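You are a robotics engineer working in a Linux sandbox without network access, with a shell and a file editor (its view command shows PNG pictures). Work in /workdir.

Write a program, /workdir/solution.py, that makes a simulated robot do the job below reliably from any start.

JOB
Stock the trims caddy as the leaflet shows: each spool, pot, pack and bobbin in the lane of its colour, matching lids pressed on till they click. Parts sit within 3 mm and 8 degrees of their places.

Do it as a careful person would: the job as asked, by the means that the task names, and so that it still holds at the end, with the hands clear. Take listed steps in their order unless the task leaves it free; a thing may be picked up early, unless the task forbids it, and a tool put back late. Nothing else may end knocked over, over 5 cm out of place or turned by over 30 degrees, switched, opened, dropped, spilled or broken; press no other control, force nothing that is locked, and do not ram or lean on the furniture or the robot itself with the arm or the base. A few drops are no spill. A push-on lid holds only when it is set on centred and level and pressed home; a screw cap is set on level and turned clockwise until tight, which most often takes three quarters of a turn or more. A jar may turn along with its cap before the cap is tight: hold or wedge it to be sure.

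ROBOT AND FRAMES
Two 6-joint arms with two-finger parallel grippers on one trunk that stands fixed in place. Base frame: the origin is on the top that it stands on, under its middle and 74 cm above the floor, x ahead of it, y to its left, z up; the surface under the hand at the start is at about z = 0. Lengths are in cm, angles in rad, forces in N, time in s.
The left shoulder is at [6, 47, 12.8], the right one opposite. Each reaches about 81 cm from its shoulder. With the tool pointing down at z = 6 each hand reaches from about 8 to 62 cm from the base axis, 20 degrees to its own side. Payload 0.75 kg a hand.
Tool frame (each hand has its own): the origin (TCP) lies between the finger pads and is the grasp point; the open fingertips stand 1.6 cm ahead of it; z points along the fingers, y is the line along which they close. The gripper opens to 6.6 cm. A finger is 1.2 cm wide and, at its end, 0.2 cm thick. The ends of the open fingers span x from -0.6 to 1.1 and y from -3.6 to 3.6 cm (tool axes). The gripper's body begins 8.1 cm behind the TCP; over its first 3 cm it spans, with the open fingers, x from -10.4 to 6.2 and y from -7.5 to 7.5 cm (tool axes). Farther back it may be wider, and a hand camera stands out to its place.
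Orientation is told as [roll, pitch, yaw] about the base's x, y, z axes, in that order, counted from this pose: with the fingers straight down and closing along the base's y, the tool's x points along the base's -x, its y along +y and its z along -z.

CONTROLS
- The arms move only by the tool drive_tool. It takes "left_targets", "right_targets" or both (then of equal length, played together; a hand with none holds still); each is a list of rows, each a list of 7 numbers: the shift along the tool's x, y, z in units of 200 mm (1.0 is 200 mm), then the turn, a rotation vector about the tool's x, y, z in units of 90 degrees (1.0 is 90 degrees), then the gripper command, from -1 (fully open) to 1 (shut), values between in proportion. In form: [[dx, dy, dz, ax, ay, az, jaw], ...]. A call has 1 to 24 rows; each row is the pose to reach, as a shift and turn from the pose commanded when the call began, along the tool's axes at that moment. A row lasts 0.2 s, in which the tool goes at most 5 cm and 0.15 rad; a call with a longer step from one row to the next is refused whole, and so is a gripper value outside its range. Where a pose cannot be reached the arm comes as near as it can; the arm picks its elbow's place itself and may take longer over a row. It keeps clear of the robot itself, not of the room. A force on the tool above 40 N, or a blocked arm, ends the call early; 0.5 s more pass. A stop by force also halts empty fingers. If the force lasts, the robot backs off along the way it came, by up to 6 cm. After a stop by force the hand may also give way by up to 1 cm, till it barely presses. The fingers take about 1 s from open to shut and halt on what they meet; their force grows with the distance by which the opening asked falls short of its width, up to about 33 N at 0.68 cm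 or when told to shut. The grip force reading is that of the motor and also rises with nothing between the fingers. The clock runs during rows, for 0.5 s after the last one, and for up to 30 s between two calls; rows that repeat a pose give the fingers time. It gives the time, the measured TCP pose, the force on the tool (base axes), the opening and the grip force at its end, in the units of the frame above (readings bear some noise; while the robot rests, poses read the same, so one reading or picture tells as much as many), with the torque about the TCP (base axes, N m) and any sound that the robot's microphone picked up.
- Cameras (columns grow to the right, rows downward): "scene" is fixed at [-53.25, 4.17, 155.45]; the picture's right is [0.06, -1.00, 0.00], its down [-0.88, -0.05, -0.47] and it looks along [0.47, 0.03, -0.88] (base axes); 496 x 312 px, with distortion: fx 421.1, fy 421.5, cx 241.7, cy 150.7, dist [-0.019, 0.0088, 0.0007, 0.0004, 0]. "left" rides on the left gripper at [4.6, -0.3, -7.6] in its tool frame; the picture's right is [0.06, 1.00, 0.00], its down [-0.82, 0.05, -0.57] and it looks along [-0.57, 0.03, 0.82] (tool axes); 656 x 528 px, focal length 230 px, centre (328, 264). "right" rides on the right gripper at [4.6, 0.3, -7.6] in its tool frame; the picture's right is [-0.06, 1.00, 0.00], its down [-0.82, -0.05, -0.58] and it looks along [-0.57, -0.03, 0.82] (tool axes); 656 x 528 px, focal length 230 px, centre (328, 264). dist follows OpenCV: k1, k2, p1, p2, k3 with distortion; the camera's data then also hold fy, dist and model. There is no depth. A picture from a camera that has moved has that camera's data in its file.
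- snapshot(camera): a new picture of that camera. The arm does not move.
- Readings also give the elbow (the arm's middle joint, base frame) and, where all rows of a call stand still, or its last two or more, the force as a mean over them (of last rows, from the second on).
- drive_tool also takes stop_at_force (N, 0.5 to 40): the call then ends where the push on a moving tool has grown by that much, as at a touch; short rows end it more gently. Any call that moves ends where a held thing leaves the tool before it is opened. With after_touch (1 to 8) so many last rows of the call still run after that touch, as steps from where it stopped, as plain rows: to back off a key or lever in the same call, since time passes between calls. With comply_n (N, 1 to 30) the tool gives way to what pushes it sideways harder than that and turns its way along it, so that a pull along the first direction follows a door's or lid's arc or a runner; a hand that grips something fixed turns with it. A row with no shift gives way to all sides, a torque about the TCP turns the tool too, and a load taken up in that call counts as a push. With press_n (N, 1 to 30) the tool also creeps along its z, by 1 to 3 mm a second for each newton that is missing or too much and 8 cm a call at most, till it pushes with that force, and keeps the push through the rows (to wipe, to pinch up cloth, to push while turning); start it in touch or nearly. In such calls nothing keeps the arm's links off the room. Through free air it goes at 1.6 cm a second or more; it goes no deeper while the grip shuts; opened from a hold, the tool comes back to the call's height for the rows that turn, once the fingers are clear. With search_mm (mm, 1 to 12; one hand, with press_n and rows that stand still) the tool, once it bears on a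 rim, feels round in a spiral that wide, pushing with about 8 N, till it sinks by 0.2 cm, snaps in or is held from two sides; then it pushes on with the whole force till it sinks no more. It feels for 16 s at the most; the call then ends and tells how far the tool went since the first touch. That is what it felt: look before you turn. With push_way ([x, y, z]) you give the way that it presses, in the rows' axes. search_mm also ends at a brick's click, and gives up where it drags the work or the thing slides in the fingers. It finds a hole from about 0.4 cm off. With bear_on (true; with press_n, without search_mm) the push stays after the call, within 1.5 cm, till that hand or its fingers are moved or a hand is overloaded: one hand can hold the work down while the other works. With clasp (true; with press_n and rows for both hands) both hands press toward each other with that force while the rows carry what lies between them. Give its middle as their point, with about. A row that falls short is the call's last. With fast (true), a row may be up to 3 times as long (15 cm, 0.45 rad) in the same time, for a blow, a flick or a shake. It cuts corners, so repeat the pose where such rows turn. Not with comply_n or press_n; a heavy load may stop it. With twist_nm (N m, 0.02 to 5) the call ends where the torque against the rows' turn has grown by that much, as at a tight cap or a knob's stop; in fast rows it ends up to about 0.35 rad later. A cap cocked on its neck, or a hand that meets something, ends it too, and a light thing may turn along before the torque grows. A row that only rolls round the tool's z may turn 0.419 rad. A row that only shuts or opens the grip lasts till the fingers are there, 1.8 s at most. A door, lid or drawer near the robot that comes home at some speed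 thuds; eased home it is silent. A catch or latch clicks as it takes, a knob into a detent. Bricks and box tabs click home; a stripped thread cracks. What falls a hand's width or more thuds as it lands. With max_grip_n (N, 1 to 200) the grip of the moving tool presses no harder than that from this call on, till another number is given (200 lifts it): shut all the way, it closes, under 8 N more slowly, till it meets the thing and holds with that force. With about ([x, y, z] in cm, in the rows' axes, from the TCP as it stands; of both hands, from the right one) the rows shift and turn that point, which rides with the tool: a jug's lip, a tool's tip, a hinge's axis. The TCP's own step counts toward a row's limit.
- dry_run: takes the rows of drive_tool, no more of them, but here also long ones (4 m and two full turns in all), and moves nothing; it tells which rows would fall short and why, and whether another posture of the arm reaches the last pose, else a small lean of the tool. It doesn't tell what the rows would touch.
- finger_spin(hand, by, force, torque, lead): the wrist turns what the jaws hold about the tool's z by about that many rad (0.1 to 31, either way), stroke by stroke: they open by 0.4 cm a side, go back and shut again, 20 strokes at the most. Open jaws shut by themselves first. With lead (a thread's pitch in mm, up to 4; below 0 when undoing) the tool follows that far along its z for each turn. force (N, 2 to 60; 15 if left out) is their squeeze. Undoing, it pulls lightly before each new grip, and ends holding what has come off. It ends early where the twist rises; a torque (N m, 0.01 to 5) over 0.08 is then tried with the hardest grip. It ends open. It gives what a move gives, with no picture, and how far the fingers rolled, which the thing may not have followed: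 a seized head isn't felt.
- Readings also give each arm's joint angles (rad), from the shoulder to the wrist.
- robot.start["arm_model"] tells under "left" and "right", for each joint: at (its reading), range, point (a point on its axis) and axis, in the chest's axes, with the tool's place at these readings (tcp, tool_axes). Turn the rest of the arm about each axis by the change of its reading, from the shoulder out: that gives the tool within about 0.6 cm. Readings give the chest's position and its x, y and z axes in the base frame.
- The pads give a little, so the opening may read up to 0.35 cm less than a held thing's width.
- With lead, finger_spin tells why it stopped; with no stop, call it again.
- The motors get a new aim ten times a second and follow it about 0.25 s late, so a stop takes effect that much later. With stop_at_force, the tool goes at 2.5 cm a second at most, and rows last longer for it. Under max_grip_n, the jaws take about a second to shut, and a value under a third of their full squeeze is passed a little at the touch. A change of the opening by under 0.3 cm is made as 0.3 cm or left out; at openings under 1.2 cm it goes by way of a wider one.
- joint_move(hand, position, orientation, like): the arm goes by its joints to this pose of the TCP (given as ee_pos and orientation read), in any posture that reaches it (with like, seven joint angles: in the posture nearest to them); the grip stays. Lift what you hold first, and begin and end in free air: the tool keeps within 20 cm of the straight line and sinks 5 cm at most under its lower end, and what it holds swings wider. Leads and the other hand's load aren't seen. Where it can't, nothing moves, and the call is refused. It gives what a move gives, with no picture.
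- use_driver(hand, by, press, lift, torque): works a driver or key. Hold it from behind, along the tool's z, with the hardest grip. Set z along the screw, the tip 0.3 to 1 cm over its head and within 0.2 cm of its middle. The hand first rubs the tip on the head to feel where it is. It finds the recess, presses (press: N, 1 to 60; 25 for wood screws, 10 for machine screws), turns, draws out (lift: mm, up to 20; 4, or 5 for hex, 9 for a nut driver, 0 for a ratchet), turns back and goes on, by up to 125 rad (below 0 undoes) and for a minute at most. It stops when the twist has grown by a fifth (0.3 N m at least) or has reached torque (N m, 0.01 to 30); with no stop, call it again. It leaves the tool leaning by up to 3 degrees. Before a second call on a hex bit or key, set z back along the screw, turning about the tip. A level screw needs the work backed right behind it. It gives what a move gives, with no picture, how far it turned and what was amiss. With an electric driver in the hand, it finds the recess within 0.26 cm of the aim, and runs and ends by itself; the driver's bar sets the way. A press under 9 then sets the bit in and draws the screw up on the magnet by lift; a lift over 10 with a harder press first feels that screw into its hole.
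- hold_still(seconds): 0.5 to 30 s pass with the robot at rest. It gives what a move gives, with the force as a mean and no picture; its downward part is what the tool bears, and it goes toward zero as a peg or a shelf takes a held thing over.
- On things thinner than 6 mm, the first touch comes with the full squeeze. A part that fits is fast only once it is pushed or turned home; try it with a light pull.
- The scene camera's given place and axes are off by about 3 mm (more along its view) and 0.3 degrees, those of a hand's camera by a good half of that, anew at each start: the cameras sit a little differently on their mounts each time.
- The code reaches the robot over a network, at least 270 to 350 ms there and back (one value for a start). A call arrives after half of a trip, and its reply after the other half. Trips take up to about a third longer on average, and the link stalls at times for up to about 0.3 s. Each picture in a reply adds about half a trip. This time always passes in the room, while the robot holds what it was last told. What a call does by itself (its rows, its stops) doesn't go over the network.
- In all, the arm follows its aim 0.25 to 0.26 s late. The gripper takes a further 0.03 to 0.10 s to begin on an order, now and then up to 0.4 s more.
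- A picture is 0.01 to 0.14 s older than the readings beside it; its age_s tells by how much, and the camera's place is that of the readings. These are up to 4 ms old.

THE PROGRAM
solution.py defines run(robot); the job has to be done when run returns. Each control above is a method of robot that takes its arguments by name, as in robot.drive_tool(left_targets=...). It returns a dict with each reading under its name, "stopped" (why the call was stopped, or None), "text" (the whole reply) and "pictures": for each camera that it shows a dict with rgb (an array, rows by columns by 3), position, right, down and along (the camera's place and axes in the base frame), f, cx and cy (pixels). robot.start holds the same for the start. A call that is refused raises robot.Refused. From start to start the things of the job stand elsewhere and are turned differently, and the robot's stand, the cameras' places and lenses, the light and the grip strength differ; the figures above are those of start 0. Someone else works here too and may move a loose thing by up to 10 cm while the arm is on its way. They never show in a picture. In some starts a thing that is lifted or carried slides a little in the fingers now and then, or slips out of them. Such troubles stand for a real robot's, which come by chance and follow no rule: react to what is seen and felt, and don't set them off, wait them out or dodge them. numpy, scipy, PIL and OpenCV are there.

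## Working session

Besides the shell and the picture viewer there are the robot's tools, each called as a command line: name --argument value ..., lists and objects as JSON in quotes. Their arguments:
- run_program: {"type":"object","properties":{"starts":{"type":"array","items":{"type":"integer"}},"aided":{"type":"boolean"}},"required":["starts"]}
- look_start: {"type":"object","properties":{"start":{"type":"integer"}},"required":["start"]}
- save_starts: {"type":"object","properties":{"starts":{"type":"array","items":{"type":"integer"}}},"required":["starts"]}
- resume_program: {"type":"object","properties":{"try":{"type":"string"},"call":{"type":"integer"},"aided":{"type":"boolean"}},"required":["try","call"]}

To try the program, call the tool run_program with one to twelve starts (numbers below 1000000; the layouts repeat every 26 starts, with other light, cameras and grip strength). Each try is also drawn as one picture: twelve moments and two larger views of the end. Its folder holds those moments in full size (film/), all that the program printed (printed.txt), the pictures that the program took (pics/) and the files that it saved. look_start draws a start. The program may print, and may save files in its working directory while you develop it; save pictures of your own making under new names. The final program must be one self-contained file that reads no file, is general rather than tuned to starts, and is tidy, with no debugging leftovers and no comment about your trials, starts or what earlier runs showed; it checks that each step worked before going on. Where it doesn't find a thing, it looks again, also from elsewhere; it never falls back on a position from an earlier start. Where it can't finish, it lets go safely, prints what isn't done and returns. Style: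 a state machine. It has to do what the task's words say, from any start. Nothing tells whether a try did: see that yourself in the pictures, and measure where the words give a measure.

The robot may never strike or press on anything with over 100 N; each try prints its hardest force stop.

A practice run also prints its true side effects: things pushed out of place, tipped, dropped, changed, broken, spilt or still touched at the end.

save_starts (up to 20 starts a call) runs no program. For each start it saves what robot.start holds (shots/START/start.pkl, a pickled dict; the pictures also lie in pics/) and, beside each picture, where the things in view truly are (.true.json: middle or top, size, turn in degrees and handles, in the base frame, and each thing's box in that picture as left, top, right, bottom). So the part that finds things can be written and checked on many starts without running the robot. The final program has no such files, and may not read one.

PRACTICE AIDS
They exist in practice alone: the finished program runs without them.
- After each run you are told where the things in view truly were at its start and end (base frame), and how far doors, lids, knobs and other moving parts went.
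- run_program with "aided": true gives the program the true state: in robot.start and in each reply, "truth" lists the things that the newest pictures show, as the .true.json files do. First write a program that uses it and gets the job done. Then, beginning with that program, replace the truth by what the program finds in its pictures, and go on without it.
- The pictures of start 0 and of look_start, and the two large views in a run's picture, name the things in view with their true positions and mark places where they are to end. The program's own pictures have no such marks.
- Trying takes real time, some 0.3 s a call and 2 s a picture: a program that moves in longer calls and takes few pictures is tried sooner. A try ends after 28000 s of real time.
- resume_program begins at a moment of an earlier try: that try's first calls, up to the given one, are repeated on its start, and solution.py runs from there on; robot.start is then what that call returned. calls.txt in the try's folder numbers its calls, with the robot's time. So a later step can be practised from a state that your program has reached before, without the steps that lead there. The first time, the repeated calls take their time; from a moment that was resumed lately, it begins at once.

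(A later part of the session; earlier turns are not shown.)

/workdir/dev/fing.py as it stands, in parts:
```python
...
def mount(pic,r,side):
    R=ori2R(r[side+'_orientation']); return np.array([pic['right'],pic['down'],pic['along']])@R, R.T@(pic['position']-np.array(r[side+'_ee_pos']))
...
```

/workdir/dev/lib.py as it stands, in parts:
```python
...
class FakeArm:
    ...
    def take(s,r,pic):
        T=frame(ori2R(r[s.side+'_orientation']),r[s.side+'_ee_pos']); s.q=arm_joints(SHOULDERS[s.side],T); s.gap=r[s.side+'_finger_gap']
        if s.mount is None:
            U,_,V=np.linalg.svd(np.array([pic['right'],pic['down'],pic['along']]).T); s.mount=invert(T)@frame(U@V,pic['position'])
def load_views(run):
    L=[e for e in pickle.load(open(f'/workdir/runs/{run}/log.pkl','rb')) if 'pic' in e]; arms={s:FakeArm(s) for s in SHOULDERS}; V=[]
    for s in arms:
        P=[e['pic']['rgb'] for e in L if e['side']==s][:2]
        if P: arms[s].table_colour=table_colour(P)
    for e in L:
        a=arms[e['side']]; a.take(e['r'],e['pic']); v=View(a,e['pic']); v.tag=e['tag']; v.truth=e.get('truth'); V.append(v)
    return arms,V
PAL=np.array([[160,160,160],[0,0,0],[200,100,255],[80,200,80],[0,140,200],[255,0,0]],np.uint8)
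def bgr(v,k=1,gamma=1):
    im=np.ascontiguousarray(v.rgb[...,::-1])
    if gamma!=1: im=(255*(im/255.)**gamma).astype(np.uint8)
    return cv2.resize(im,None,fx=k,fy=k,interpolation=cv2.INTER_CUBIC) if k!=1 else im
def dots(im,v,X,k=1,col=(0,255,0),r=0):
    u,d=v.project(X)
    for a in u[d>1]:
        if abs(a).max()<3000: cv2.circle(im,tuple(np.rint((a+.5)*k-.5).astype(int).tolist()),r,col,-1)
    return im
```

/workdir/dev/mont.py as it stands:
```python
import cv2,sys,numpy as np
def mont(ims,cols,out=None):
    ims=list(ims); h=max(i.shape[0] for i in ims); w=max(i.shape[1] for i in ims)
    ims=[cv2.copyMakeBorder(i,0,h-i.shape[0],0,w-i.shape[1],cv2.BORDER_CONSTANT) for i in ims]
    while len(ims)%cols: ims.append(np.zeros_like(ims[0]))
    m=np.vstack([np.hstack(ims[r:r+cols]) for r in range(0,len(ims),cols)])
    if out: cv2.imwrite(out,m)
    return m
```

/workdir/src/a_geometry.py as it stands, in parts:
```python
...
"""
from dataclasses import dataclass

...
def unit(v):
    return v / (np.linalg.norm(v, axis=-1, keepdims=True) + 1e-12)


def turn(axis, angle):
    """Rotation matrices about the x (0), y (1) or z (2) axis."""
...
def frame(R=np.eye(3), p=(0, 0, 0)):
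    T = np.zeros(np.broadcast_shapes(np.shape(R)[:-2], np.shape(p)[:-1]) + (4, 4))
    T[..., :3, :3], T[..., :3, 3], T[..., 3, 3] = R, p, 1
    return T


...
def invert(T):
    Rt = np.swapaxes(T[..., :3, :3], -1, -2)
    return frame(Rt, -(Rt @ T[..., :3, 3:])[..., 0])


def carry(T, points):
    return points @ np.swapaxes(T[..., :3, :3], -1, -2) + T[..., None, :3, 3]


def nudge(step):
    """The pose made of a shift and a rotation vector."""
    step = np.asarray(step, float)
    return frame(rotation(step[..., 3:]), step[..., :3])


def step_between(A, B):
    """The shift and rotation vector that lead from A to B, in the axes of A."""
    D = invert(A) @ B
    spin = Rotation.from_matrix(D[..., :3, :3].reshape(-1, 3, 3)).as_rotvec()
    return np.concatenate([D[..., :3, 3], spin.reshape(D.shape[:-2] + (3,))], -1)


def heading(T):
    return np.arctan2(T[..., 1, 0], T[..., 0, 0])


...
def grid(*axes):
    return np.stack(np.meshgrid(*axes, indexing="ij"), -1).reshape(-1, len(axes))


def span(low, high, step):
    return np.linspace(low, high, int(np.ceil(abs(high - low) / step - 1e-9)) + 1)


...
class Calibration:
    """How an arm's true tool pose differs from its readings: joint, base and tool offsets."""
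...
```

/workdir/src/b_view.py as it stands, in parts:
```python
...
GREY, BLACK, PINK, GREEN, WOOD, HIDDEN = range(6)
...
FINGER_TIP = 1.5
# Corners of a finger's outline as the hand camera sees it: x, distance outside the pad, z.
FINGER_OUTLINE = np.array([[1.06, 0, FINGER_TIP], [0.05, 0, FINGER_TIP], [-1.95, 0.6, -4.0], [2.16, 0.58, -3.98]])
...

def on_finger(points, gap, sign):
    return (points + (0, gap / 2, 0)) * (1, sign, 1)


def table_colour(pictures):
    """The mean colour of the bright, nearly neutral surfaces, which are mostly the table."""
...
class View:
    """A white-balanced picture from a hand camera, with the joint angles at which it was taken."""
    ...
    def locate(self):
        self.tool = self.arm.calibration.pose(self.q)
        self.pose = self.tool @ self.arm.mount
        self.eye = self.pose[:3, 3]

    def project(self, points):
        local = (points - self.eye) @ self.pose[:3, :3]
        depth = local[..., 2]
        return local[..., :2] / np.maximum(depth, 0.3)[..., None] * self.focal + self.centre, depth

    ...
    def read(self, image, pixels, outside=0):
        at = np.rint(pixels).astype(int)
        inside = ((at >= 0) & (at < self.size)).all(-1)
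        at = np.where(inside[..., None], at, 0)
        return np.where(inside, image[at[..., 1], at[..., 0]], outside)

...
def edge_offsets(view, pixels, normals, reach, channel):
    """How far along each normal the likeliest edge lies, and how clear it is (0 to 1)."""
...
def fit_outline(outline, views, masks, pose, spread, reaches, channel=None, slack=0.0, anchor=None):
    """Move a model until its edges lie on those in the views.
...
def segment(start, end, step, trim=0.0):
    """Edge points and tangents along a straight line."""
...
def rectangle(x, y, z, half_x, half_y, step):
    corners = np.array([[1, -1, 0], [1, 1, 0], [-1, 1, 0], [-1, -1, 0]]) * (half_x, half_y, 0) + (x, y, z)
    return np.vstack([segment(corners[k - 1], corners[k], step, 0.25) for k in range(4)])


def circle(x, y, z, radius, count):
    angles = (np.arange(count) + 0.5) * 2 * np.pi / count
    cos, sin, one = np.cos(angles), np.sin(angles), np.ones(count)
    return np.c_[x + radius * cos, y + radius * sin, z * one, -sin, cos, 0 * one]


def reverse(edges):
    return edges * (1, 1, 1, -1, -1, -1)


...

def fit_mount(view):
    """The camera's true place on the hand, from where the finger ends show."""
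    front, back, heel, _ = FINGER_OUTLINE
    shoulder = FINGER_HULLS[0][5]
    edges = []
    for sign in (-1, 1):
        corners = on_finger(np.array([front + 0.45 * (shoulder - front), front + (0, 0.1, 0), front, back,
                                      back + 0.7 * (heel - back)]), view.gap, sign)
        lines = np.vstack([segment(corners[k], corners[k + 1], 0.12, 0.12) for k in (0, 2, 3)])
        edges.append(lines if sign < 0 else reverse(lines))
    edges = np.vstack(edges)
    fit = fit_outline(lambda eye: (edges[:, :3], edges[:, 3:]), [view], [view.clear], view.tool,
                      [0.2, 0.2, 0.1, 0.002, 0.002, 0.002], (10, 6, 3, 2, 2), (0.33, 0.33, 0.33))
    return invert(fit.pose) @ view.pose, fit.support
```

```bash
cd /workdir && python - <<'E'
import re
p='src/b_view.py'; s=open(p).read()
a=s.index("# Corners of a finger's outline"); b=s.index("def on_finger")
s=s[:a]+'''# Points on a finger are given as x, distance outside the pad, z. The outline is what the hand camera sees.
FINGER_OUTLINE = np.array([[-1.86, 0.58, -4.0], [0.07, 0.05, FINGER_TIP], [1.06, 0.0, FINGER_TIP],
                           [0.95, 0.23, FINGER_TIP], [2.03, 1.81, -3.0]])
FINGER_HULLS = (np.vstack([FINGER_OUTLINE, [[-2.2, 0.5, -5.5], [0.0, 0.2, -8.1]]]),
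                np.array([[2.6, 0.9, -4.2], [2.6, 2.4, -4.2], [2.8, 2.5, -5.0], [3.0, 2.6, -7.0], [0.0, 0.2, -8.1],
                          [-1.86, 0.58, -4.0]]))


'''+s[b:]
a=s.index("def fit_mount")
s=s[:a]+'''def fit_mount(view):
    """The camera's true place on the hand, from where the finger ends show."""
    heel, back, front, outer, knuckle = FINGER_OUTLINE
    edges = []
    for sign in (-1, 1):
        ends = on_finger(np.array([0.5 * (heel + back), back, back, front, outer, 0.6 * outer + 0.4 * knuckle]),
                         view.gap, sign)
        lines = np.vstack([segment(start, end, 0.1, 0.15) for start, end in ends.reshape(3, 2, 3)])
        edges.append(lines if sign < 0 else reverse(lines))
    edges = np.vstack(edges)
    fit = fit_outline(lambda eye: (edges[:, :3], edges[:, 3:]), [view], [view.clear], view.tool,
                      [0.2, 0.2, 0.1, 0.002, 0.002, 0.002], (10, 6, 3, 2, 2), (-0.33, -0.33, -0.33))
    return invert(fit.pose) @ view.pose, fit.support


def climb(score, poses, spread, rounds=10, crowd=120, settle=None):
    """Improve poses by scoring ever narrower random crowds around the best ones so far."""
    random = np.random.default_rng(0)
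    poses = poses.reshape(-1, 4, 4)
    for k in range(rounds):
        steps = random.standard_normal((crowd, 6)) * spread * 0.1 ** (k / rounds)
        fresh = poses[np.arange(crowd) % len(poses)] @ nudge(steps)
        fresh[-1] = poses[0] @ nudge(step_between(poses[0], poses).mean(0)) if k else poses[0]
        poses = np.concatenate([poses, settle(fresh) if settle else fresh])
        scores = score(poses)
        poses = poses[np.argsort(-scores)[:6]]
    return poses[0], scores.max()
'''
open(p,'w').write(s)
E
cat > src/c_landmarks.py <<'E'


# ---------------------------------------------------------------- the caddy and the boards

COLOURS = ("black", "pink", "white")
LANES = {"black": -8.28, "pink": 0.0, "white": 8.28}
COLOUR_KINDS = {"black": BLACK, "pink": PINK, "white": GREY}
CADDY_HALF, CADDY_TOP, LANE_HALF = np.array([12.5, 10.5]), 1.8, np.array([3.44, 10.2])
PIN_Y, PIN_HEIGHT, PIN_RADIUS = -8.4, 1.6, 0.26
PEG_Y, PEG_HEIGHT, PEG_RADIUS = 7.6, 4.0, 0.35
RING_Y, RING_HEIGHT, RING_INNER, RING_OUTER = 0.8, 1.1, 2.08, 2.47
SLOT_Y, SLOT_HEIGHT, SLOT_INNER, SLOT_OUTER = -4.65, 1.38, np.array([2.71, 0.9]), np.array([3.1, 1.28])
BOARD_HALF, BOARD_TOP = np.array([13.5, 11.0]), 0.8


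class Landmark:
    """A flat thing of known look that lies level on the table. Its frame is at the middle of its top."""

    height = channel = turns = edges = swatches = None

    def __init__(self):
        self.pose = None

    def outline(self, eye):
        return self.edges[:, :3], self.edges[:, 3:]

    def lay(self, x, y, yaw):
        return frame(turn(2, yaw), np.stack(np.broadcast_arrays(x, y, self.height), -1))

    def likeness(self, views, masks, poses, thinning=1):
        """How well the colours in the views suit each pose."""
        points, kinds, weights = (values[::thinning] for values in self.swatches)
        total = np.zeros(len(poses))
        for view, mask in zip(views, masks):
            visible = np.where(mask > 0, view.kinds, HIDDEN)
            for k in range(0, len(poses), 1000):
                seen = view.read(visible, view.project(carry(poses[k:k + 1000], points))[0], HIDDEN)
                total[k:k + 1000] += (seen == kinds) @ weights - 0.4 * (seen != HIDDEN) @ np.maximum(weights, 0)
        return total

    def search(self, views, masks, xs, ys):
        """The level pose within the given ranges that suits the views best."""
        poses = self.lay(*grid(span(*xs, 2.0), span(*ys, 2.0), np.arange(0, self.turns, 0.26)).T)
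        best = poses[np.argsort(-self.likeness(views, masks, poses, 7))[:12]]
        return climb(lambda T: self.likeness(views, masks, T), best, np.array([1.5, 1.5, 0, 0, 0, 0.15]), 7, 60)[0]

    def sight(self, view, mask, pose, doubt):
        """Fit it in one view, from a pose that may be off by about doubt cm."""
        spread = doubt * np.array([1, 1, 0.6, 0.03, 0.03, 0.04])
        start = pose
        if doubt > 0.3:
            def score(poses):
                return self.likeness([view], [mask], poses) - 2 * ((step_between(pose, poses) / spread) ** 2).sum(1)
            start = climb(score, pose, spread, 12, 80)[0]
        return fit_outline(self.outline, [view], [mask], start, spread, (6, 4, 3, 2, 2), self.channel, anchor=pose)


class Board(Landmark):
    height, channel, turns = BOARD_TOP, (-1.7, 1.7, 0.0), np.pi
    edges = rectangle(0, 0, 0, *BOARD_HALF, 0.5)

    def __init__(self):
        super().__init__()
        inside = np.vstack([rectangle(0, 0, 0, *(BOARD_HALF - inset), 1.3)[:, :3] for inset in (0.2, 0.8, 2.0, 5.0)])
        outside = np.vstack([rectangle(0, 0, 0, *(BOARD_HALF + out), 1.3)[:, :3] for out in (0.2, 0.8, 2.0)])
        self.swatches = (np.vstack([inside, outside]), np.full(len(inside) + len(outside), GREEN),
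                         np.r_[np.ones(len(inside)), np.full(len(outside), -0.8)])


class Caddy(Landmark):
    height, channel, turns = CADDY_TOP, (0.15, 1.1, -1.25), 2 * np.pi

    def __init__(self):
        super().__init__()
        edges, wood = [rectangle(0, 0, 0, *CADDY_HALF, 0.5)], [rectangle(0, 0, 0, *(CADDY_HALF - 0.2), 1.2)]
        patches = []
        for colour, x in LANES.items():
            edges += [reverse(rectangle(x, 0, 0, *LANE_HALF, 0.5)),
                      circle(x, RING_Y, RING_HEIGHT, RING_OUTER, 36),
                      reverse(circle(x, RING_Y, RING_HEIGHT, RING_INNER, 36)),
                      rectangle(x, SLOT_Y, SLOT_HEIGHT, *SLOT_OUTER, 0.5),
                      reverse(rectangle(x, SLOT_Y, SLOT_HEIGHT, *SLOT_INNER, 0.5))]
            wood += [circle(x, RING_Y, RING_HEIGHT, (RING_INNER + RING_OUTER) / 2, 20),
                     rectangle(x, SLOT_Y, SLOT_HEIGHT, *(SLOT_INNER + SLOT_OUTER) / 2, 0.9),
                     rectangle(x, 0, 0, LANE_HALF[0] + 0.35, LANE_HALF[1] + 0.15, 1.2)]
            lane = grid(x + span(-3.1, 3.1, 1.3), np.r_[span(-9.8, -7, 1.4), -2.5, span(4, 9.8, 1.5)], [0])
            patches.append((lane, COLOUR_KINDS[colour], 0.4 if colour == "white" else 1.0))
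        patches += [(np.vstack(wood)[:, :3], WOOD, 1.5),
                    (rectangle(0, 0, -1, *(CADDY_HALF + 1.2), 1.5)[:, :3], WOOD, -1.0)]
        self.edges = np.vstack(edges)
        self.swatches = (np.vstack([points for points, _, _ in patches]),
                         np.concatenate([np.full(len(points), kind) for points, kind, _ in patches]),
                         np.concatenate([np.full(len(points), weight) for points, _, weight in patches]))

    def outline(self, eye):
        """Its edges between wood and paint, less those behind the walls of the rings and slots."""
        points = self.edges[:, :3]
        rise = (eye - points) / np.maximum(eye[2] - points[:, 2:], 0.1)
        hidden = np.zeros(len(points), bool)
        for z in (0.4, 0.8, RING_HEIGHT, SLOT_HEIGHT):
            x, y = (points + rise * (z - points[:, 2:]))[:, :2].T
            x = abs(x - np.clip(np.rint(x / LANES["white"]), -1, 1) * LANES["white"])
            wall = (x < SLOT_OUTER[0] + 0.15) & (abs(y - SLOT_Y) < SLOT_OUTER[1] + 0.15)
            wall |= (np.hypot(x, y - RING_Y) < RING_OUTER + 0.15) & (z <= RING_HEIGHT)
            hidden |= wall & (points[:, 2] < z - 0.1)
        return points[~hidden], self.edges[~hidden, 3:]


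@dataclass
class Sighting:
    view: View
    landmark: Landmark
    relative: np.ndarray
    weight: np.ndarray

    @classmethod
    def of(cls, view, landmark, fit):
        seen = np.linalg.inv(fit.information / 2 + 1e-3 * np.eye(6))
        covariance = seen + np.diag(np.array([0.05, 0.05, 0.05, 0.002, 0.002, 0.002]) ** 2)
        return cls(view, landmark, invert(view.pose) @ fit.pose, np.linalg.cholesky(np.linalg.inv(covariance)))


def calibrate(sightings):
    """Find the arms' offsets and the landmarks' poses that explain all sightings best."""
    arms = list({s.view.arm: None for s in sightings})
    landmarks = list({s.landmark: None for s in sightings})
    groups = [[s for s in sightings if s.view.arm is arm] for arm in arms]

    def unpack(x):
        offsets = x[:18 * len(arms)].reshape(-1, 18) * Calibration.SPREAD
        places = x[18 * len(arms):].reshape(-1, 3)
        return ([Calibration(arm.side, values) for arm, values in zip(arms, offsets)],
                {mark: mark.lay(*place) for mark, place in zip(landmarks, places)})

    def residuals(x):
        calibrations, poses = unpack(x)
        errors = [x[:18 * len(arms)]]
        for arm, calibration, group in zip(arms, calibrations, groups):
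            cameras = calibration.pose(np.array([s.view.q for s in group])) @ arm.mount
            steps = step_between(cameras @ np.array([s.relative for s in group]),
                                 np.array([poses[s.landmark] for s in group]))
            scaled = np.einsum("ni,nij->nj", steps, np.array([s.weight for s in group]))
            errors.append((scaled / (1 + (scaled ** 2).sum(1, keepdims=True) / 12) ** 0.35).ravel())
        return np.concatenate(errors)

    start = np.concatenate([arm.calibration.offsets / Calibration.SPREAD for arm in arms]
                           + [[*mark.pose[:2, 3], heading(mark.pose)] for mark in landmarks])
    calibrations, poses = unpack(least_squares(residuals, start, max_nfev=25, ftol=1e-4).x)
    for arm, calibration in zip(arms, calibrations):
        arm.calibration = calibration
    for mark, pose in poses.items():
        mark.pose = pose
E
cat > dev/t_cal.py <<'E'
exec(open('/workdir/dev/lib.py').read())
def calib_run(run,verbose=False):
    arms,V=load_views(run); cad=Caddy(); S=[]
    tr=[t for t in V[0].truth if t['name']=='trims caddy'][0]
    for s in('right','left'):
        a=arms[s]; vs=[v for v in V if v.arm is a and v.tag!='start']
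        fits=[fit_mount(v) for v in vs[:4]]; fits.sort(key=lambda f:-f[1]); a.mount=fits[0][0]
        if verbose: print([(f[0][:3,3].round(2),round(f[1],2)) for f in fits])
        for i,v in enumerate(vs[:4]):
            v.locate(); m=v.mask()
            pose=cad.search([v],[m],(15,45),(-25,25)) if i==0 else cad.pose
            if cad.pose is None: cad.pose=pose
            f=cad.sight(v,m,pose,1.2 if i==0 else 0.8)
            if verbose: print(s,i,round(f.support,2),f.count,step_between(cad.pose,f.pose))
            if f.support>.3: S.append(Sighting.of(v,cad,f)); calibrate(S)
    boards=[]
    for s,sg in(('right',-1),('left',1)):
        vs=[v for v in V if v.arm.side==s and v.tag=='survey']
        for v in vs: v.locate()
        M=[v.mask() for v in vs]; b=Board(); b.pose=b.search(vs,M,(24,44),sorted((12*sg,44*sg))); boards.append(b)
        for v,m in zip(vs,M):
            for lm in(b,cad):
                if lm is cad and v is vs[0]: continue
                f=lm.sight(v,m,lm.pose,.3)
                if verbose: print(s,type(lm).__name__,round(f.support,2),f.count,step_between(lm.pose,f.pose)*[1,1,1,57,57,57])
                if f.support>.3 and f.count>40: S.append(Sighting.of(v,lm,f))
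    calibrate(S)
    for v in V: v.locate()
    e=np.array([np.einsum('i,ij',step_between(s.view.pose@s.relative,s.landmark.pose),s.weight) for s in S])
    print(run,'caddy err',cad.pose[:2,3]-tr['centre'][:2],round((np.degrees(heading(cad.pose))-tr['yaw']+180)%360-180,1),'n',len(S),'chi',np.sqrt((e**2).mean(1)).round(1).max(),np.median(np.sqrt((e**2).mean(1))).round(2),[b.pose[:2,3] for b in boards])
    return arms,V,cad,boards,S
if __name__=='__main__':
    for run in sys.argv[1:]:
        t=time.time(); arms,V,cad,boards,S=calib_run('010_start'+run,len(sys.argv)==2); print(time.time()-t)
E
python dev/t_cal.py 4
```

```text
[(array([ 4.93,  0.31, -7.94]), np.float64(0.81)), (array([ 4.93,  0.31, -7.94]), np.float64(0.8)), (array([ 4.93,  0.32, -7.93]), np.float64(0.8)), (array([ 4.93,  0.31, -7.92]), np.float64(0.7))]
right 0 0.38 293 [-0.22  0.11 -0.35  0.03 -0.04 -0.01]
right 1 0.11 489 [ 0.48  0.16 -0.19  0.01 -0.   -0.  ]
right 2 0.37 289 [ 0.03  1.04 -0.21  0.01 -0.02 -0.  ]
right 3 0.4 164 [-0.    0.16 -0.22 -0.   -0.02 -0.  ]
[(array([ 4.71, -0.47, -7.53]), np.float64(0.5)), (array([ 4.75, -0.44, -7.71]), np.float64(0.49)), (array([ 4.77, -0.32, -7.86]), np.float64(0.43)), (array([ 4.77, -0.31, -7.85]), np.float64(0.39))]
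left 0 0.4 278 [ 0.16 -0.19 -0.79  0.01  0.03 -0.05]
left 1 0.12 462 [ 0.06 -0.31  0.15  0.    0.01  0.  ]
left 2 0.41 262 [ 0.14  0.69 -0.04  0.   -0.01 -0.  ]
left 3 0.37 162 [0.03 0.02 0.   0.   0.01 0.01]
right Board 0.67 108 [-0.09  0.37  0.02  0.37 -0.39  0.17]
right Board 0.66 141 [-0.05  0.59  0.18  0.25 -0.89  0.22]
right Caddy 0.12 735 [-0.36  0.01  0.29  0.07  0.18  0.21]
right Board 0.65 160 [ 0.29  0.45  0.53  0.03 -1.12 -0.01]
right Caddy 0.02 597 [ 0.02  0.55  0.05 -0.01  0.03 -0.26]
right Board 0.63 164 [-0.05 -0.01  0.48 -0.14 -0.77  0.29]
right Caddy 0.31 182 [ 0.06  0.28 -0.01  0.04  0.01  0.29]
right Board 0.62 131 [-0.06  0.1   0.13  0.12 -0.55  0.17]
right Caddy 0.37 110 [ 0.16 -0.29 -0.05 -0.06 -0.02 -0.01]
right Board 0.72 86 [-0.26  0.03  0.   -0.29 -0.11  0.22]
right Caddy 0.0 0 [0. 0. 0. 0. 0. 0.]
right Board 0.68 81 [-0.14 -0.13  0.13 -0.28 -0.28  0.36]
right Caddy 0.0 0 [0. 0. 0. 0. 0. 0.]
right Board 0.67 80 [-0.18 -0.47  0.01 -0.18 -0.07  0.47]
right Caddy 0.0 0 [0. 0. 0. 0. 0. 0.]
right Board 0.56 121 [ 0.28 -0.35  0.17 -0.16 -0.56  0.23]
right Caddy 0.23 11 [-0.   -0.05  0.    0.   -0.   -0.05]
left Board 0.77 157 [-0.38  0.1   0.04 -0.31 -0.35 -0.25]
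left Board 0.76 160 [-0.28 -0.03  0.14 -0.18 -0.43  0.23]
left Caddy 0.13 730 [ 0.32  0.27  0.11 -0.15 -0.35  0.3 ]
left Board 0.71 168 [ 0.09  0.18  0.36 -0.13 -0.58  0.04]
left Caddy 0.03 533 [ 0.18  0.21  0.09  0.03 -0.16 -0.05]
left Board 0.72 153 [ 0.18  0.07  0.36 -0.08 -0.57 -0.16]
left Caddy 0.21 155 [ 0.24  0.11  0.13  0.12  0.03 -0.17]
left Board 0.68 126 [-0.11  0.04  0.05  0.01 -0.21 -0.23]
left Caddy 0.42 112 [ 0.13 -0.12 -0.02 -0.02  0.07  0.06]
left Board 0.65 94 [-0.31 -0.12 -0.01  0.01  0.02 -0.27]
left Caddy 0.0 0 [0. 0. 0. 0. 0. 0.]
left Board 0.62 76 [ 0.05 -0.12  0.19 -0.06 -0.25 -0.21]
left Caddy 0.0 0 [0. 0. 0. 0. 0. 0.]
left Board 0.66 77 [ 0.37 -0.12  0.2  -0.36 -0.32 -0.21]
left Caddy 0.0 0 [0. 0. 0. 0. 0. 0.]
left Board 0.61 105 [ 0.3   0.01  0.22 -0.2  -0.52 -0.39]
left Caddy 0.18 16 [ 0.01 -0.14  0.01  0.01  0.01  0.13]
010_start4 caddy err [-13.16   0.51] 0.1 n 27 chi 3.4 0.77 [array([ 35.91, -32.96]), array([35.94, 24.63])]
2.317277669906616
```

```bash
cd /workdir && python - <<'E'
exec(open('/workdir/dev/lib.py').read())
out=[]
for run,i in(('4',2),('6',3),('0',14),('9',2),('15',20),('22',21)):
    arms,V=load_views('010_start'+run); v=V[i]; print(v.arm.table_colour)
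    out+= [bgr(v)[:330],PAL[v.kinds][:330]]
mont([cv2.resize(o,None,fx=.75,fy=.75) for o in out],4,'/workdir/v/a.png')
E
```

```text
[151. 152. 150.]
[176. 162. 137.]
[165. 161. 152.]
[144. 138. 124.]
[179. 171. 167.]
[157. 155. 153.]
```

View /workdir/v/a.png

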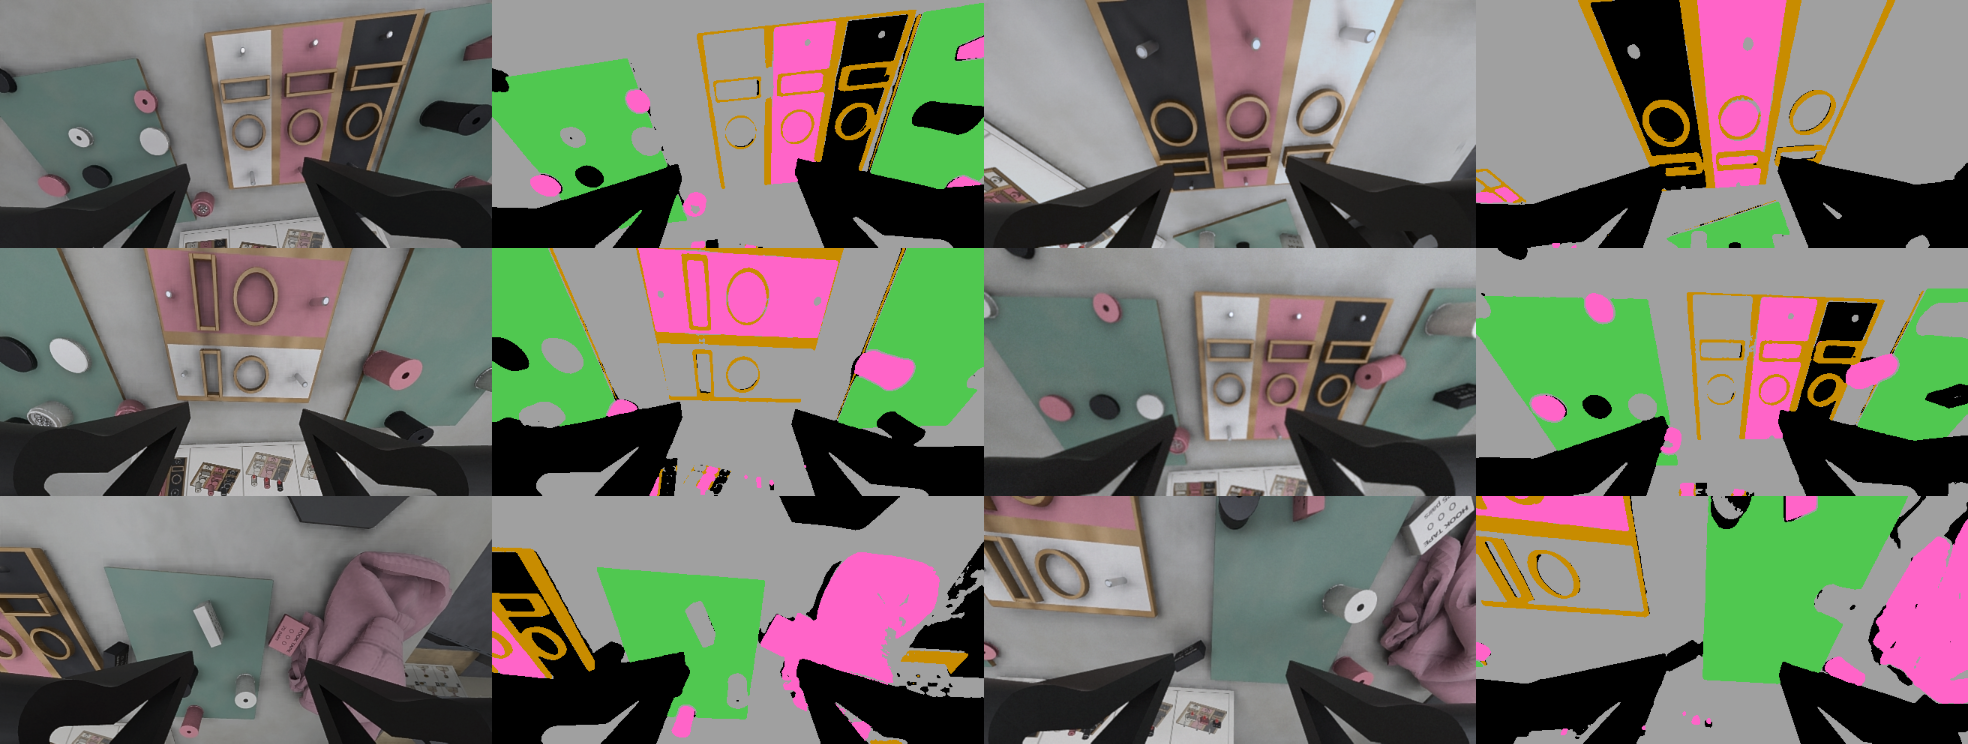

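```bash
cd /workdir && python - <<'E'
p='src/b_view.py'; s=open(p).read()
a=s.index("def fit_mount"); b=s.index("def climb")
s=s[:a]+'''def fit_mount(views):
    """The camera's true place on the hand, from where the finger ends show in views with one opening."""
    view = copy.copy(views[0])
    view.rgb = np.mean([other.rgb for other in views], 0).astype(np.uint8)
    heel, back, front, outer, knuckle = FINGER_OUTLINE
    edges = []
    for sign in (-1, 1):
        ends = on_finger(np.array([0.5 * (heel + back), back, back, front, outer, 0.6 * outer + 0.4 * knuckle]),
                         view.gap, sign)
        lines = np.vstack([segment(start, end, 0.1, 0.15) for start, end in ends.reshape(3, 2, 3)])
        edges.append(lines if sign < 0 else reverse(lines))
    edges = np.vstack(edges)
    fit = fit_outline(lambda eye: (edges[:, :3], edges[:, 3:]), [view], [view.clear], view.tool,
                      [0.3, 0.3, 0.3, 0.002, 0.002, 0.002], (16, 12, 8, 5, 3, 2, 2), (-0.33, -0.33, -0.33))
    return invert(fit.pose) @ view.pose if fit.support > 0.4 else view.arm.mount


'''+s[b:]
open(p,'w').write(s)
p='src/a_geometry.py'; s=open(p).read()
s=s.replace("from dataclasses","import copy\nfrom dataclasses"); open(p,'w').write(s)
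p='src/c_landmarks.py'; s=open(p).read()
s=s.replace("""        total = np.zeros(len(poses))
""","""        stakes = 0.4 * np.maximum(weights, 0) * (kinds != WOOD)
        total = np.zeros(len(poses))
""").replace("- 0.4 * (seen != HIDDEN) @ np.maximum(weights, 0)","- (seen != HIDDEN) @ stakes")
s=s.replace("""            patches.append((lane, COLOUR_KINDS[colour], 0.4 if colour == "white" else 1.0))
""","""            patches.append((lane, COLOUR_KINDS[colour], 0.4 if colour == "white" else 1.0))
            if colour != "white":
                patches.append((grid(x + span(-3, 3, 1.2), [-14, -12, 12, 14], [0]), COLOUR_KINDS[colour], -1.0))
""")
open(p,'w').write(s)
p='dev/t_cal.py'; s=open(p).read()
s=s.replace("fits=[fit_mount(v) for v in vs[:4]]; fits.sort(key=lambda f:-f[1]); a.mount=fits[0][0]","m0=a.mount; a.mount=fit_mount([v for v in V if v.arm is a][:2]); m1=a.mount; a.mount=m0; a.mount=fit_mount(vs[:6])").replace("if verbose: print([(f[0][:3,3].round(2),round(f[1],2)) for f in fits])","print('  mount',m0[:3,3],m1[:3,3],a.mount[:3,3])")
open(p,'w').write(s)
E
python dev/t_cal.py 0 1 3 4 6 9 15 17 22 24
```

```text
  mount [ 4.62  0.38 -7.53] [ 4.69  0.21 -7.85] [ 4.69  0.21 -7.85]
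  mount [ 4.54 -0.24 -7.57] [ 4.9  -0.25 -8.34] [ 4.9  -0.25 -8.34]
010_start0 caddy err [0.38 0.14] 0.2 n 35 chi 2.4 0.79 [array([ 30.91, -19.91]), array([30.82, 39.75])]
2.843738317489624
  mount [ 4.53  0.34 -7.56] [ 5.08  0.23 -8.41] [ 5.08  0.23 -8.41]
  mount [ 4.54 -0.29 -7.54] [ 4.74 -0.15 -8.02] [ 4.74 -0.15 -8.03]
010_start1 caddy err [ 0.58 -0.3 ] -0.2 n 37 chi 2.0 0.89 [array([ 35.94, -23.41]), array([36.44, 34.81])]
2.743342638015747
  mount [ 4.69  0.19 -7.56] [ 4.73  0.28 -8.03] [ 4.73  0.29 -8.02]
  mount [ 4.71 -0.29 -7.55] [ 4.97 -0.3  -7.86] [ 4.97 -0.3  -7.86]
010_start3 caddy err [-0.31  0.31] 0.1 n 39 chi 1.9 0.82 [array([ 35.24, -27.83]), array([35.1 , 29.95])]
2.7195873260498047
  mount [ 4.54  0.28 -7.54] [ 4.93  0.31 -7.98] [ 4.93  0.32 -7.97]
  mount [ 4.58 -0.36 -7.54] [ 4.89 -0.34 -8.23] [ 4.89 -0.34 -8.23]
010_start4 caddy err [0.28 0.05] 0.1 n 38 chi 3.1 0.84 [array([ 35.78, -33.03]), array([35.71, 24.68])]
2.577289342880249
  mount [ 4.6   0.4  -7.57] [ 4.93  0.33 -8.11] [ 4.93  0.33 -8.11]
  mount [ 4.53 -0.23 -7.52] [ 5.15 -0.35 -8.28] [ 5.15 -0.35 -8.27]
010_start6 caddy err [0.31 0.3 ] 0.3 n 35 chi 3.1 0.78 [array([ 36.08, -22.59]), array([35.66, 35.48])]
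2.5885183811187744
  mount [ 4.53  0.35 -7.54] [ 5.18  0.29 -8.16] [ 5.18  0.29 -8.16]
  mount [ 4.5  -0.28 -7.55] [ 4.8  -0.14 -8.06] [ 4.8  -0.14 -8.06]
010_start9 caddy err [0.2  0.41] 1.1 n 40 chi 1.9 0.8 [array([ 36.87, -27.7 ]), array([35.22, 30.01])]
2.6100082397460938
  mount [ 4.76  0.32 -7.57] [ 4.92  0.18 -8.18] [ 4.92  0.18 -8.18]
  mount [ 4.67 -0.14 -7.53] [ 4.87 -0.55 -8.16] [ 4.57 -0.26 -7.17]
010_start15 caddy err [0.43 0.29] 0.4 n 38 chi 2.0 0.71 [array([ 34.5 , -28.34]), array([35.83, 29.92])]
2.726317882537842
  mount [ 4.71  0.35 -7.57] [ 5.11  0.33 -8.34] [ 5.11  0.33 -8.34]
  mount [ 4.62 -0.17 -7.55] [ 5.09 -0.29 -8.16] [ 5.09 -0.29 -8.16]
010_start17 caddy err [-0.15 -0.4 ] -0.5 n 38 chi 2.1 0.78 [array([ 35.06, -28.46]), array([35.47, 29.22])]
2.948704957962036
  mount [ 4.54  0.32 -7.56] [ 4.57  0.36 -7.9 ] [ 4.57  0.36 -7.9 ]
  mount [ 4.53 -0.3  -7.55] [ 4.99 -0.36 -8.02] [ 4.99 -0.36 -8.02]
010_start22 caddy err [0.25 0.42] 0.4 n 34 chi 1.9 0.86 [array([ 36.02, -28.83]), array([35.41, 30.11])]
2.830686569213867
  mount [ 4.53  0.2  -7.58] [ 5.19  0.32 -8.27] [ 4.83  0.05 -7.39]
  mount [ 4.63 -0.39 -7.56] [ 4.86 -0.31 -8.23] [ 4.86 -0.31 -8.23]
010_start24 caddy err [ 0.12 -0.38] 0.1 n 38 chi 1.7 0.72 [array([ 35.44, -38.47]), array([35.48, 19.92])]
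2.6516969203948975
```

```bash
cd /workdir && python - <<'E'
exec(open('/workdir/dev/lib.py').read())
out=[]
for run,i in(('009_start20',0),('010_start4',2),('010_start17',2),('010_start17',14)):
    arms,V=load_views(run); v=V[i]; m=fit_mount([v]); print(v.arm.mount[:3,3],m[:3,3],v.gap)
    im=bgr(v,5,.7)
    for col in((255,0,0),(0,255,0)):
        for sg in(-1,1):
            P=on_finger(FINGER_OUTLINE,v.gap,sg)
            dots(im,v,carry(v.tool,np.vstack([segment(P[k],P[k+1],.1)[:,:3] for k in(0,1,3)])),5,col,1)
        v.arm.mount=m; v.locate()
    out.append(im[900:1500,900:2400])
mont(out,2,'/workdir/v/a.png'); cv2.imwrite('/workdir/v/a.png',cv2.resize(cv2.imread('/workdir/v/a.png'),None,fx=.65,fy=.65,interpolation=cv2.INTER_AREA))
E
```

```text
[ 4.68  0.39 -7.52] [ 4.75  0.3  -7.95] 6.6
[ 4.54  0.28 -7.54] [ 4.94  0.31 -7.98] 6.61
[ 4.71  0.35 -7.57] [ 5.11  0.32 -8.31] 6.6
[ 4.62 -0.17 -7.55] [ 5.09 -0.29 -8.16] 6.6
```

View /workdir/v/a.png

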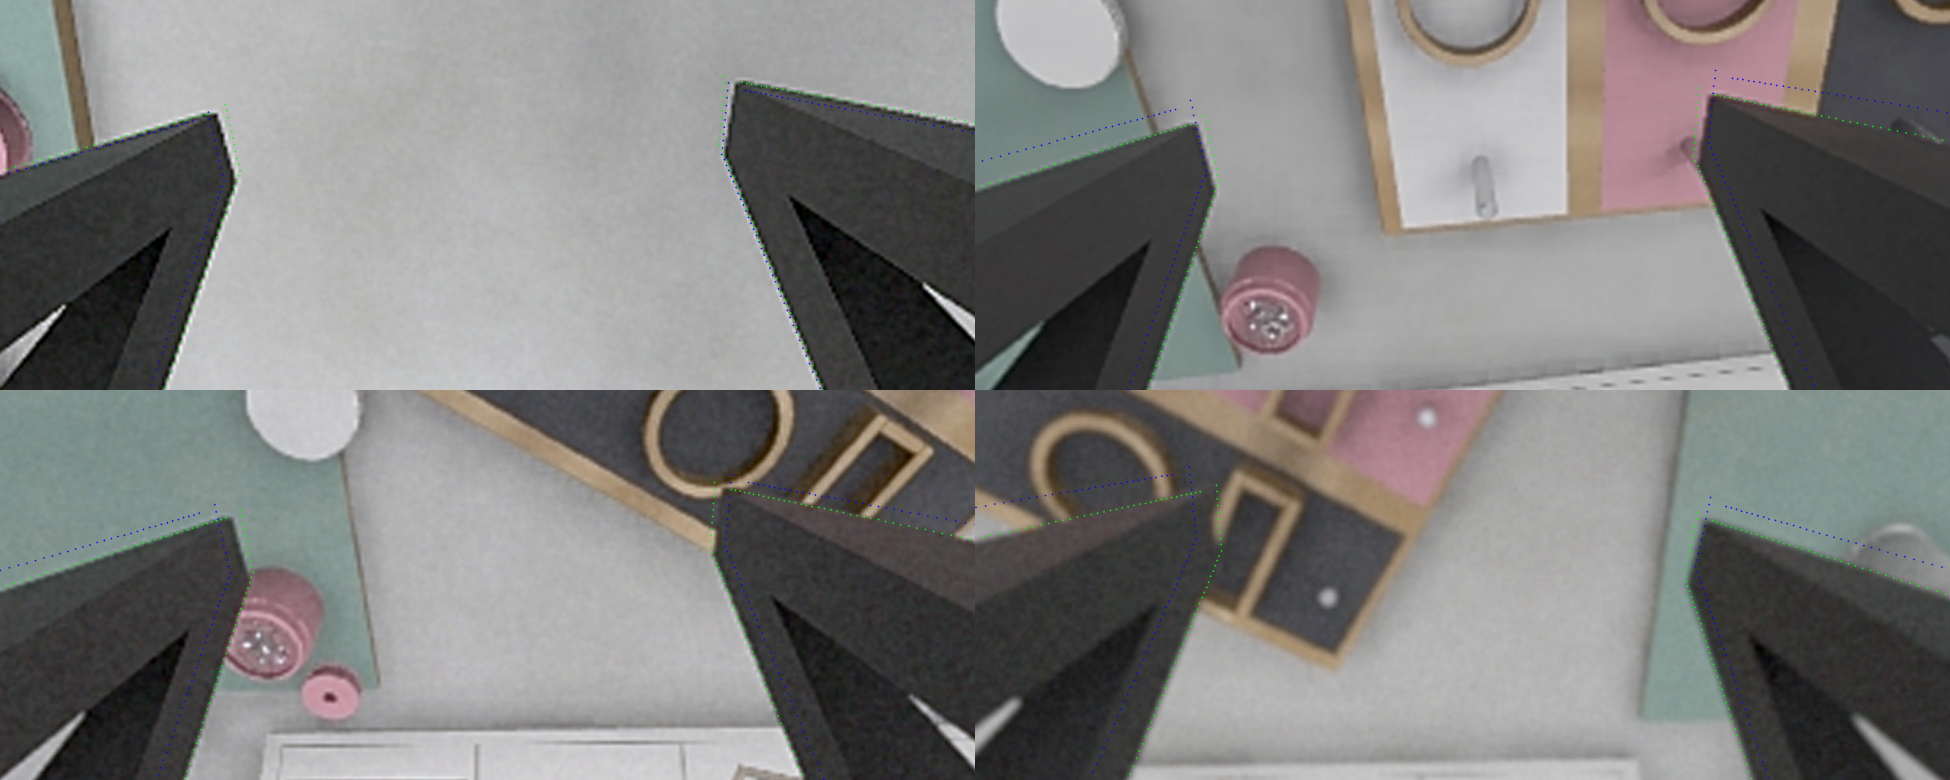

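```bash
cd /workdir && cat > dev/t_f.py <<'E'
exec(open('/workdir/dev/t_cal.py').read().split("if __name__")[0])
for run in('17','4','1'):
    arms,V,cad,boards,S=calib_run('010_start'+run)
    for s in arms:
        sc=[]
        for f in(220,225,230.1,235,240):
            t=0
            for v in V:
                if v.arm.side==s and v.tag=='calib':
                    v.focal=f; m=v.mask(); ft=fit_outline(cad.outline,[v],[m],cad.pose,[1,1,1,.05,.05,.05],(8,6,4,3,2,2,2),cad.channel); t+=ft.support/3; v.focal=230.1
            sc.append(t)
        print(s,np.round(sc,3), arms[s].calibration.offsets[12:15])
E
python dev/t_f.py; python - <<'E'
exec(open('/workdir/dev/lib.py').read())
o=[]
for s in range(26):
    r=pickle.load(open(f'/workdir/shots/{s}/start.pkl','rb')); row=[]
    for side in SHOULDERS:
        a=FakeArm(side); p=r['pictures'][side]; a.table_colour=table_colour([p['rgb']]); a.take(r,p); v=View(a,p); row+=list(fit_mount([v])[:3,3]-a.mount[:3,3])
    o.append(row)
o=np.array(o); al=np.array([-.575,0,.818]); print(np.c_[o[:,:3]@al,o[:,3:]@al].T); print(np.median(o,0),o.std(0))
E
```

```text
  mount [ 4.71  0.35 -7.57] [ 5.11  0.33 -8.34] [ 5.11  0.33 -8.34]
  mount [ 4.62 -0.17 -7.55] [ 5.09 -0.29 -8.16] [ 5.09 -0.29 -8.16]
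010_start17 caddy err [-0.15 -0.4 ] -0.5 n 38 chi 2.1 0.78 [array([ 35.06, -28.46]), array([35.47, 29.22])]
left [0.52 0.56 0.57 0.55 0.51] [-0.26 -0.    0.48]
right [0.57 0.63 0.65 0.62 0.56] [-0.25  0.04  0.48]
  mount [ 4.54  0.28 -7.54] [ 4.93  0.31 -7.98] [ 4.93  0.32 -7.97]
  mount [ 4.58 -0.36 -7.54] [ 4.89 -0.34 -8.23] [ 4.89 -0.34 -8.23]
010_start4 caddy err [0.28 0.05] 0.1 n 38 chi 3.1 0.84 [array([ 35.78, -33.03]), array([35.71, 24.68])]
left [0.59 0.68 0.73 0.69 0.61] [-0.24 -0.01  0.68]
right [0.59 0.67 0.72 0.68 0.6 ] [-0.23 -0.05  0.54]
  mount [ 4.53  0.34 -7.56] [ 5.08  0.23 -8.41] [ 5.08  0.23 -8.41]
  mount [ 4.54 -0.29 -7.54] [ 4.74 -0.15 -8.02] [ 4.74 -0.15 -8.03]
010_start1 caddy err [ 0.58 -0.3 ] -0.2 n 37 chi 2.0 0.89 [array([ 35.94, -23.41]), array([36.44, 34.81])]
left [0.53 0.6  0.63 0.6  0.53] [-0.21  0.04  0.51]
right [0.57 0.62 0.64 0.62 0.57] [-0.28 -0.03  0.6 ]
[[-0.84 -0.33 -0.31 -0.4  -0.74 -0.45 -0.98 -0.56 -0.35 -0.59 -0.78 -0.44 -0.62 -0.62 -0.7  -0.63 -0.76 -0.77 -0.4  -0.54 -0.45 -0.5  -0.65 -0.53 -0.68 -0.59]
 [-0.31 -1.01 -0.35 -0.41 -0.58 -0.56 -0.63  0.02 -0.5  -0.87 -0.63 -1.02 -0.77 -0.51 -0.89 -0.6  -0.72 -0.86 -0.37 -0.47 -0.34 -0.8  -0.31 -0.94 -0.94 -0.62]]
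[ 0.27 -0.05 -0.5   0.33 -0.04 -0.52] [0.13 0.14 0.14 0.21 0.11 0.2 ]
```

```bash
cd /workdir && cat > dev/t_fing.py <<'E'
exec(open('/workdir/dev/lib.py').read())
from scipy.sparse import lil_matrix
VS=[]
for s in range(26):
    r=pickle.load(open(f'/workdir/shots/{s}/start.pkl','rb'))
    for side in SHOULDERS:
        a=FakeArm(side); p=r['pictures'][side]; a.table_colour=table_colour([p['rgb']]); a.take(r,p); v=View(a,p); v.m0=a.mount.copy(); v.m=fit_mount([v])[:3,3]; v.k=len(VS); v.kinds=None; VS.append(v)
arms,V=load_views('009_start20')
for v in V[:6]: v.m0=v.arm.mount.copy(); v.m=np.array([4.72,.3,-7.7]); v.k=52; VS.append(v)
def lines(x):
    back=[x[0],0,x[2]]; front=[x[1],0,x[2]]; outer=[x[1],x[3],x[2]]
    return np.array([[[x[4],x[5],-1],back],[back,front],[outer,[x[6],x[7],-1]]])
def pr(v,P,sg,m):
    L=(on_finger(P,v.gap,sg)-m)@v.m0[:3,:3]; return L[...,:2]/L[...,2:]*230.1+[327.5,263.5]
x=np.array([.05,1.06,1.5,.15,-.81,.29,1.55,1.1]); M=np.array([v.m for v in VS[:53]])
t=np.linspace(.15,.85,8)[:,None]
for R in(4,3,2,2):
    obs=[]
    for v in VS:
        for sg in(-1,1):
            u=pr(v,lines(x),sg,M[v.k]); n=unit(u[:,1]-u[:,0])[:,::-1]*(-1,1)*-sg
            pts=(u[:,None,0]+t*(u[:,None,1]-u[:,None,0])); N=np.repeat(n,8,0)
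            o,c=edge_offsets(v,pts.reshape(-1,2),N,R,(-.33,)*3); obs.append((v,sg,pts+(o[:,None]*N).reshape(3,8,2),c.reshape(3,8)))
    def res(z):
        Ls=lines(z[:8]); Mm=z[8:].reshape(-1,3); o=[]
        for v,sg,pts,c in obs:
            u=pr(v,Ls,sg,Mm[v.k]); n=unit(u[:,1]-u[:,0])[:,::-1]*(-1,1); o.append((((pts-u[:,:1])*n[:,None]).sum(2)*(c>.6)).ravel())
        return np.r_[np.concatenate(o),(Mm-[v.m0[:3,3] for v in VS[:53]]).ravel()*1.0]
    r=least_squares(res,np.r_[x,M.ravel()],loss='cauchy',f_scale=.5,max_nfev=12); x=r.x[:8]; M=r.x[8:].reshape(-1,3)
    d=M-[v.m0[:3,3] for v in VS[:53]]
    print(x.round(3),np.median(abs(r.fun)),d.mean(0),d.std(0),d[52])
E
python dev/t_fing.py
```

```text
[ 0.1   1.08  1.16  0.22 -0.6   0.18  1.52  1.16] 0.10255960188063318 [ 0.29 -0.03 -0.51] [0.18 0.12 0.17] [ 0.07 -0.09 -0.39]
[-0.19  0.78  1.67  0.28 -1.11  0.25  1.32  1.42] 0.08358440168902348 [ 0.   -0.03 -0.  ] [0.18 0.12 0.17] [-0.22 -0.1   0.12]
[-0.18  0.77  1.67  0.3  -1.11  0.25  1.32  1.41] 0.0859263756171657 [ 0.   -0.03 -0.  ] [0.18 0.12 0.17] [-0.22 -0.1   0.11]
[-0.18  0.77  1.67  0.3  -1.11  0.25  1.33  1.41] 0.08547577234035675 [ 0.   -0.03 -0.  ] [0.18 0.12 0.17] [-0.22 -0.1   0.11]
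```

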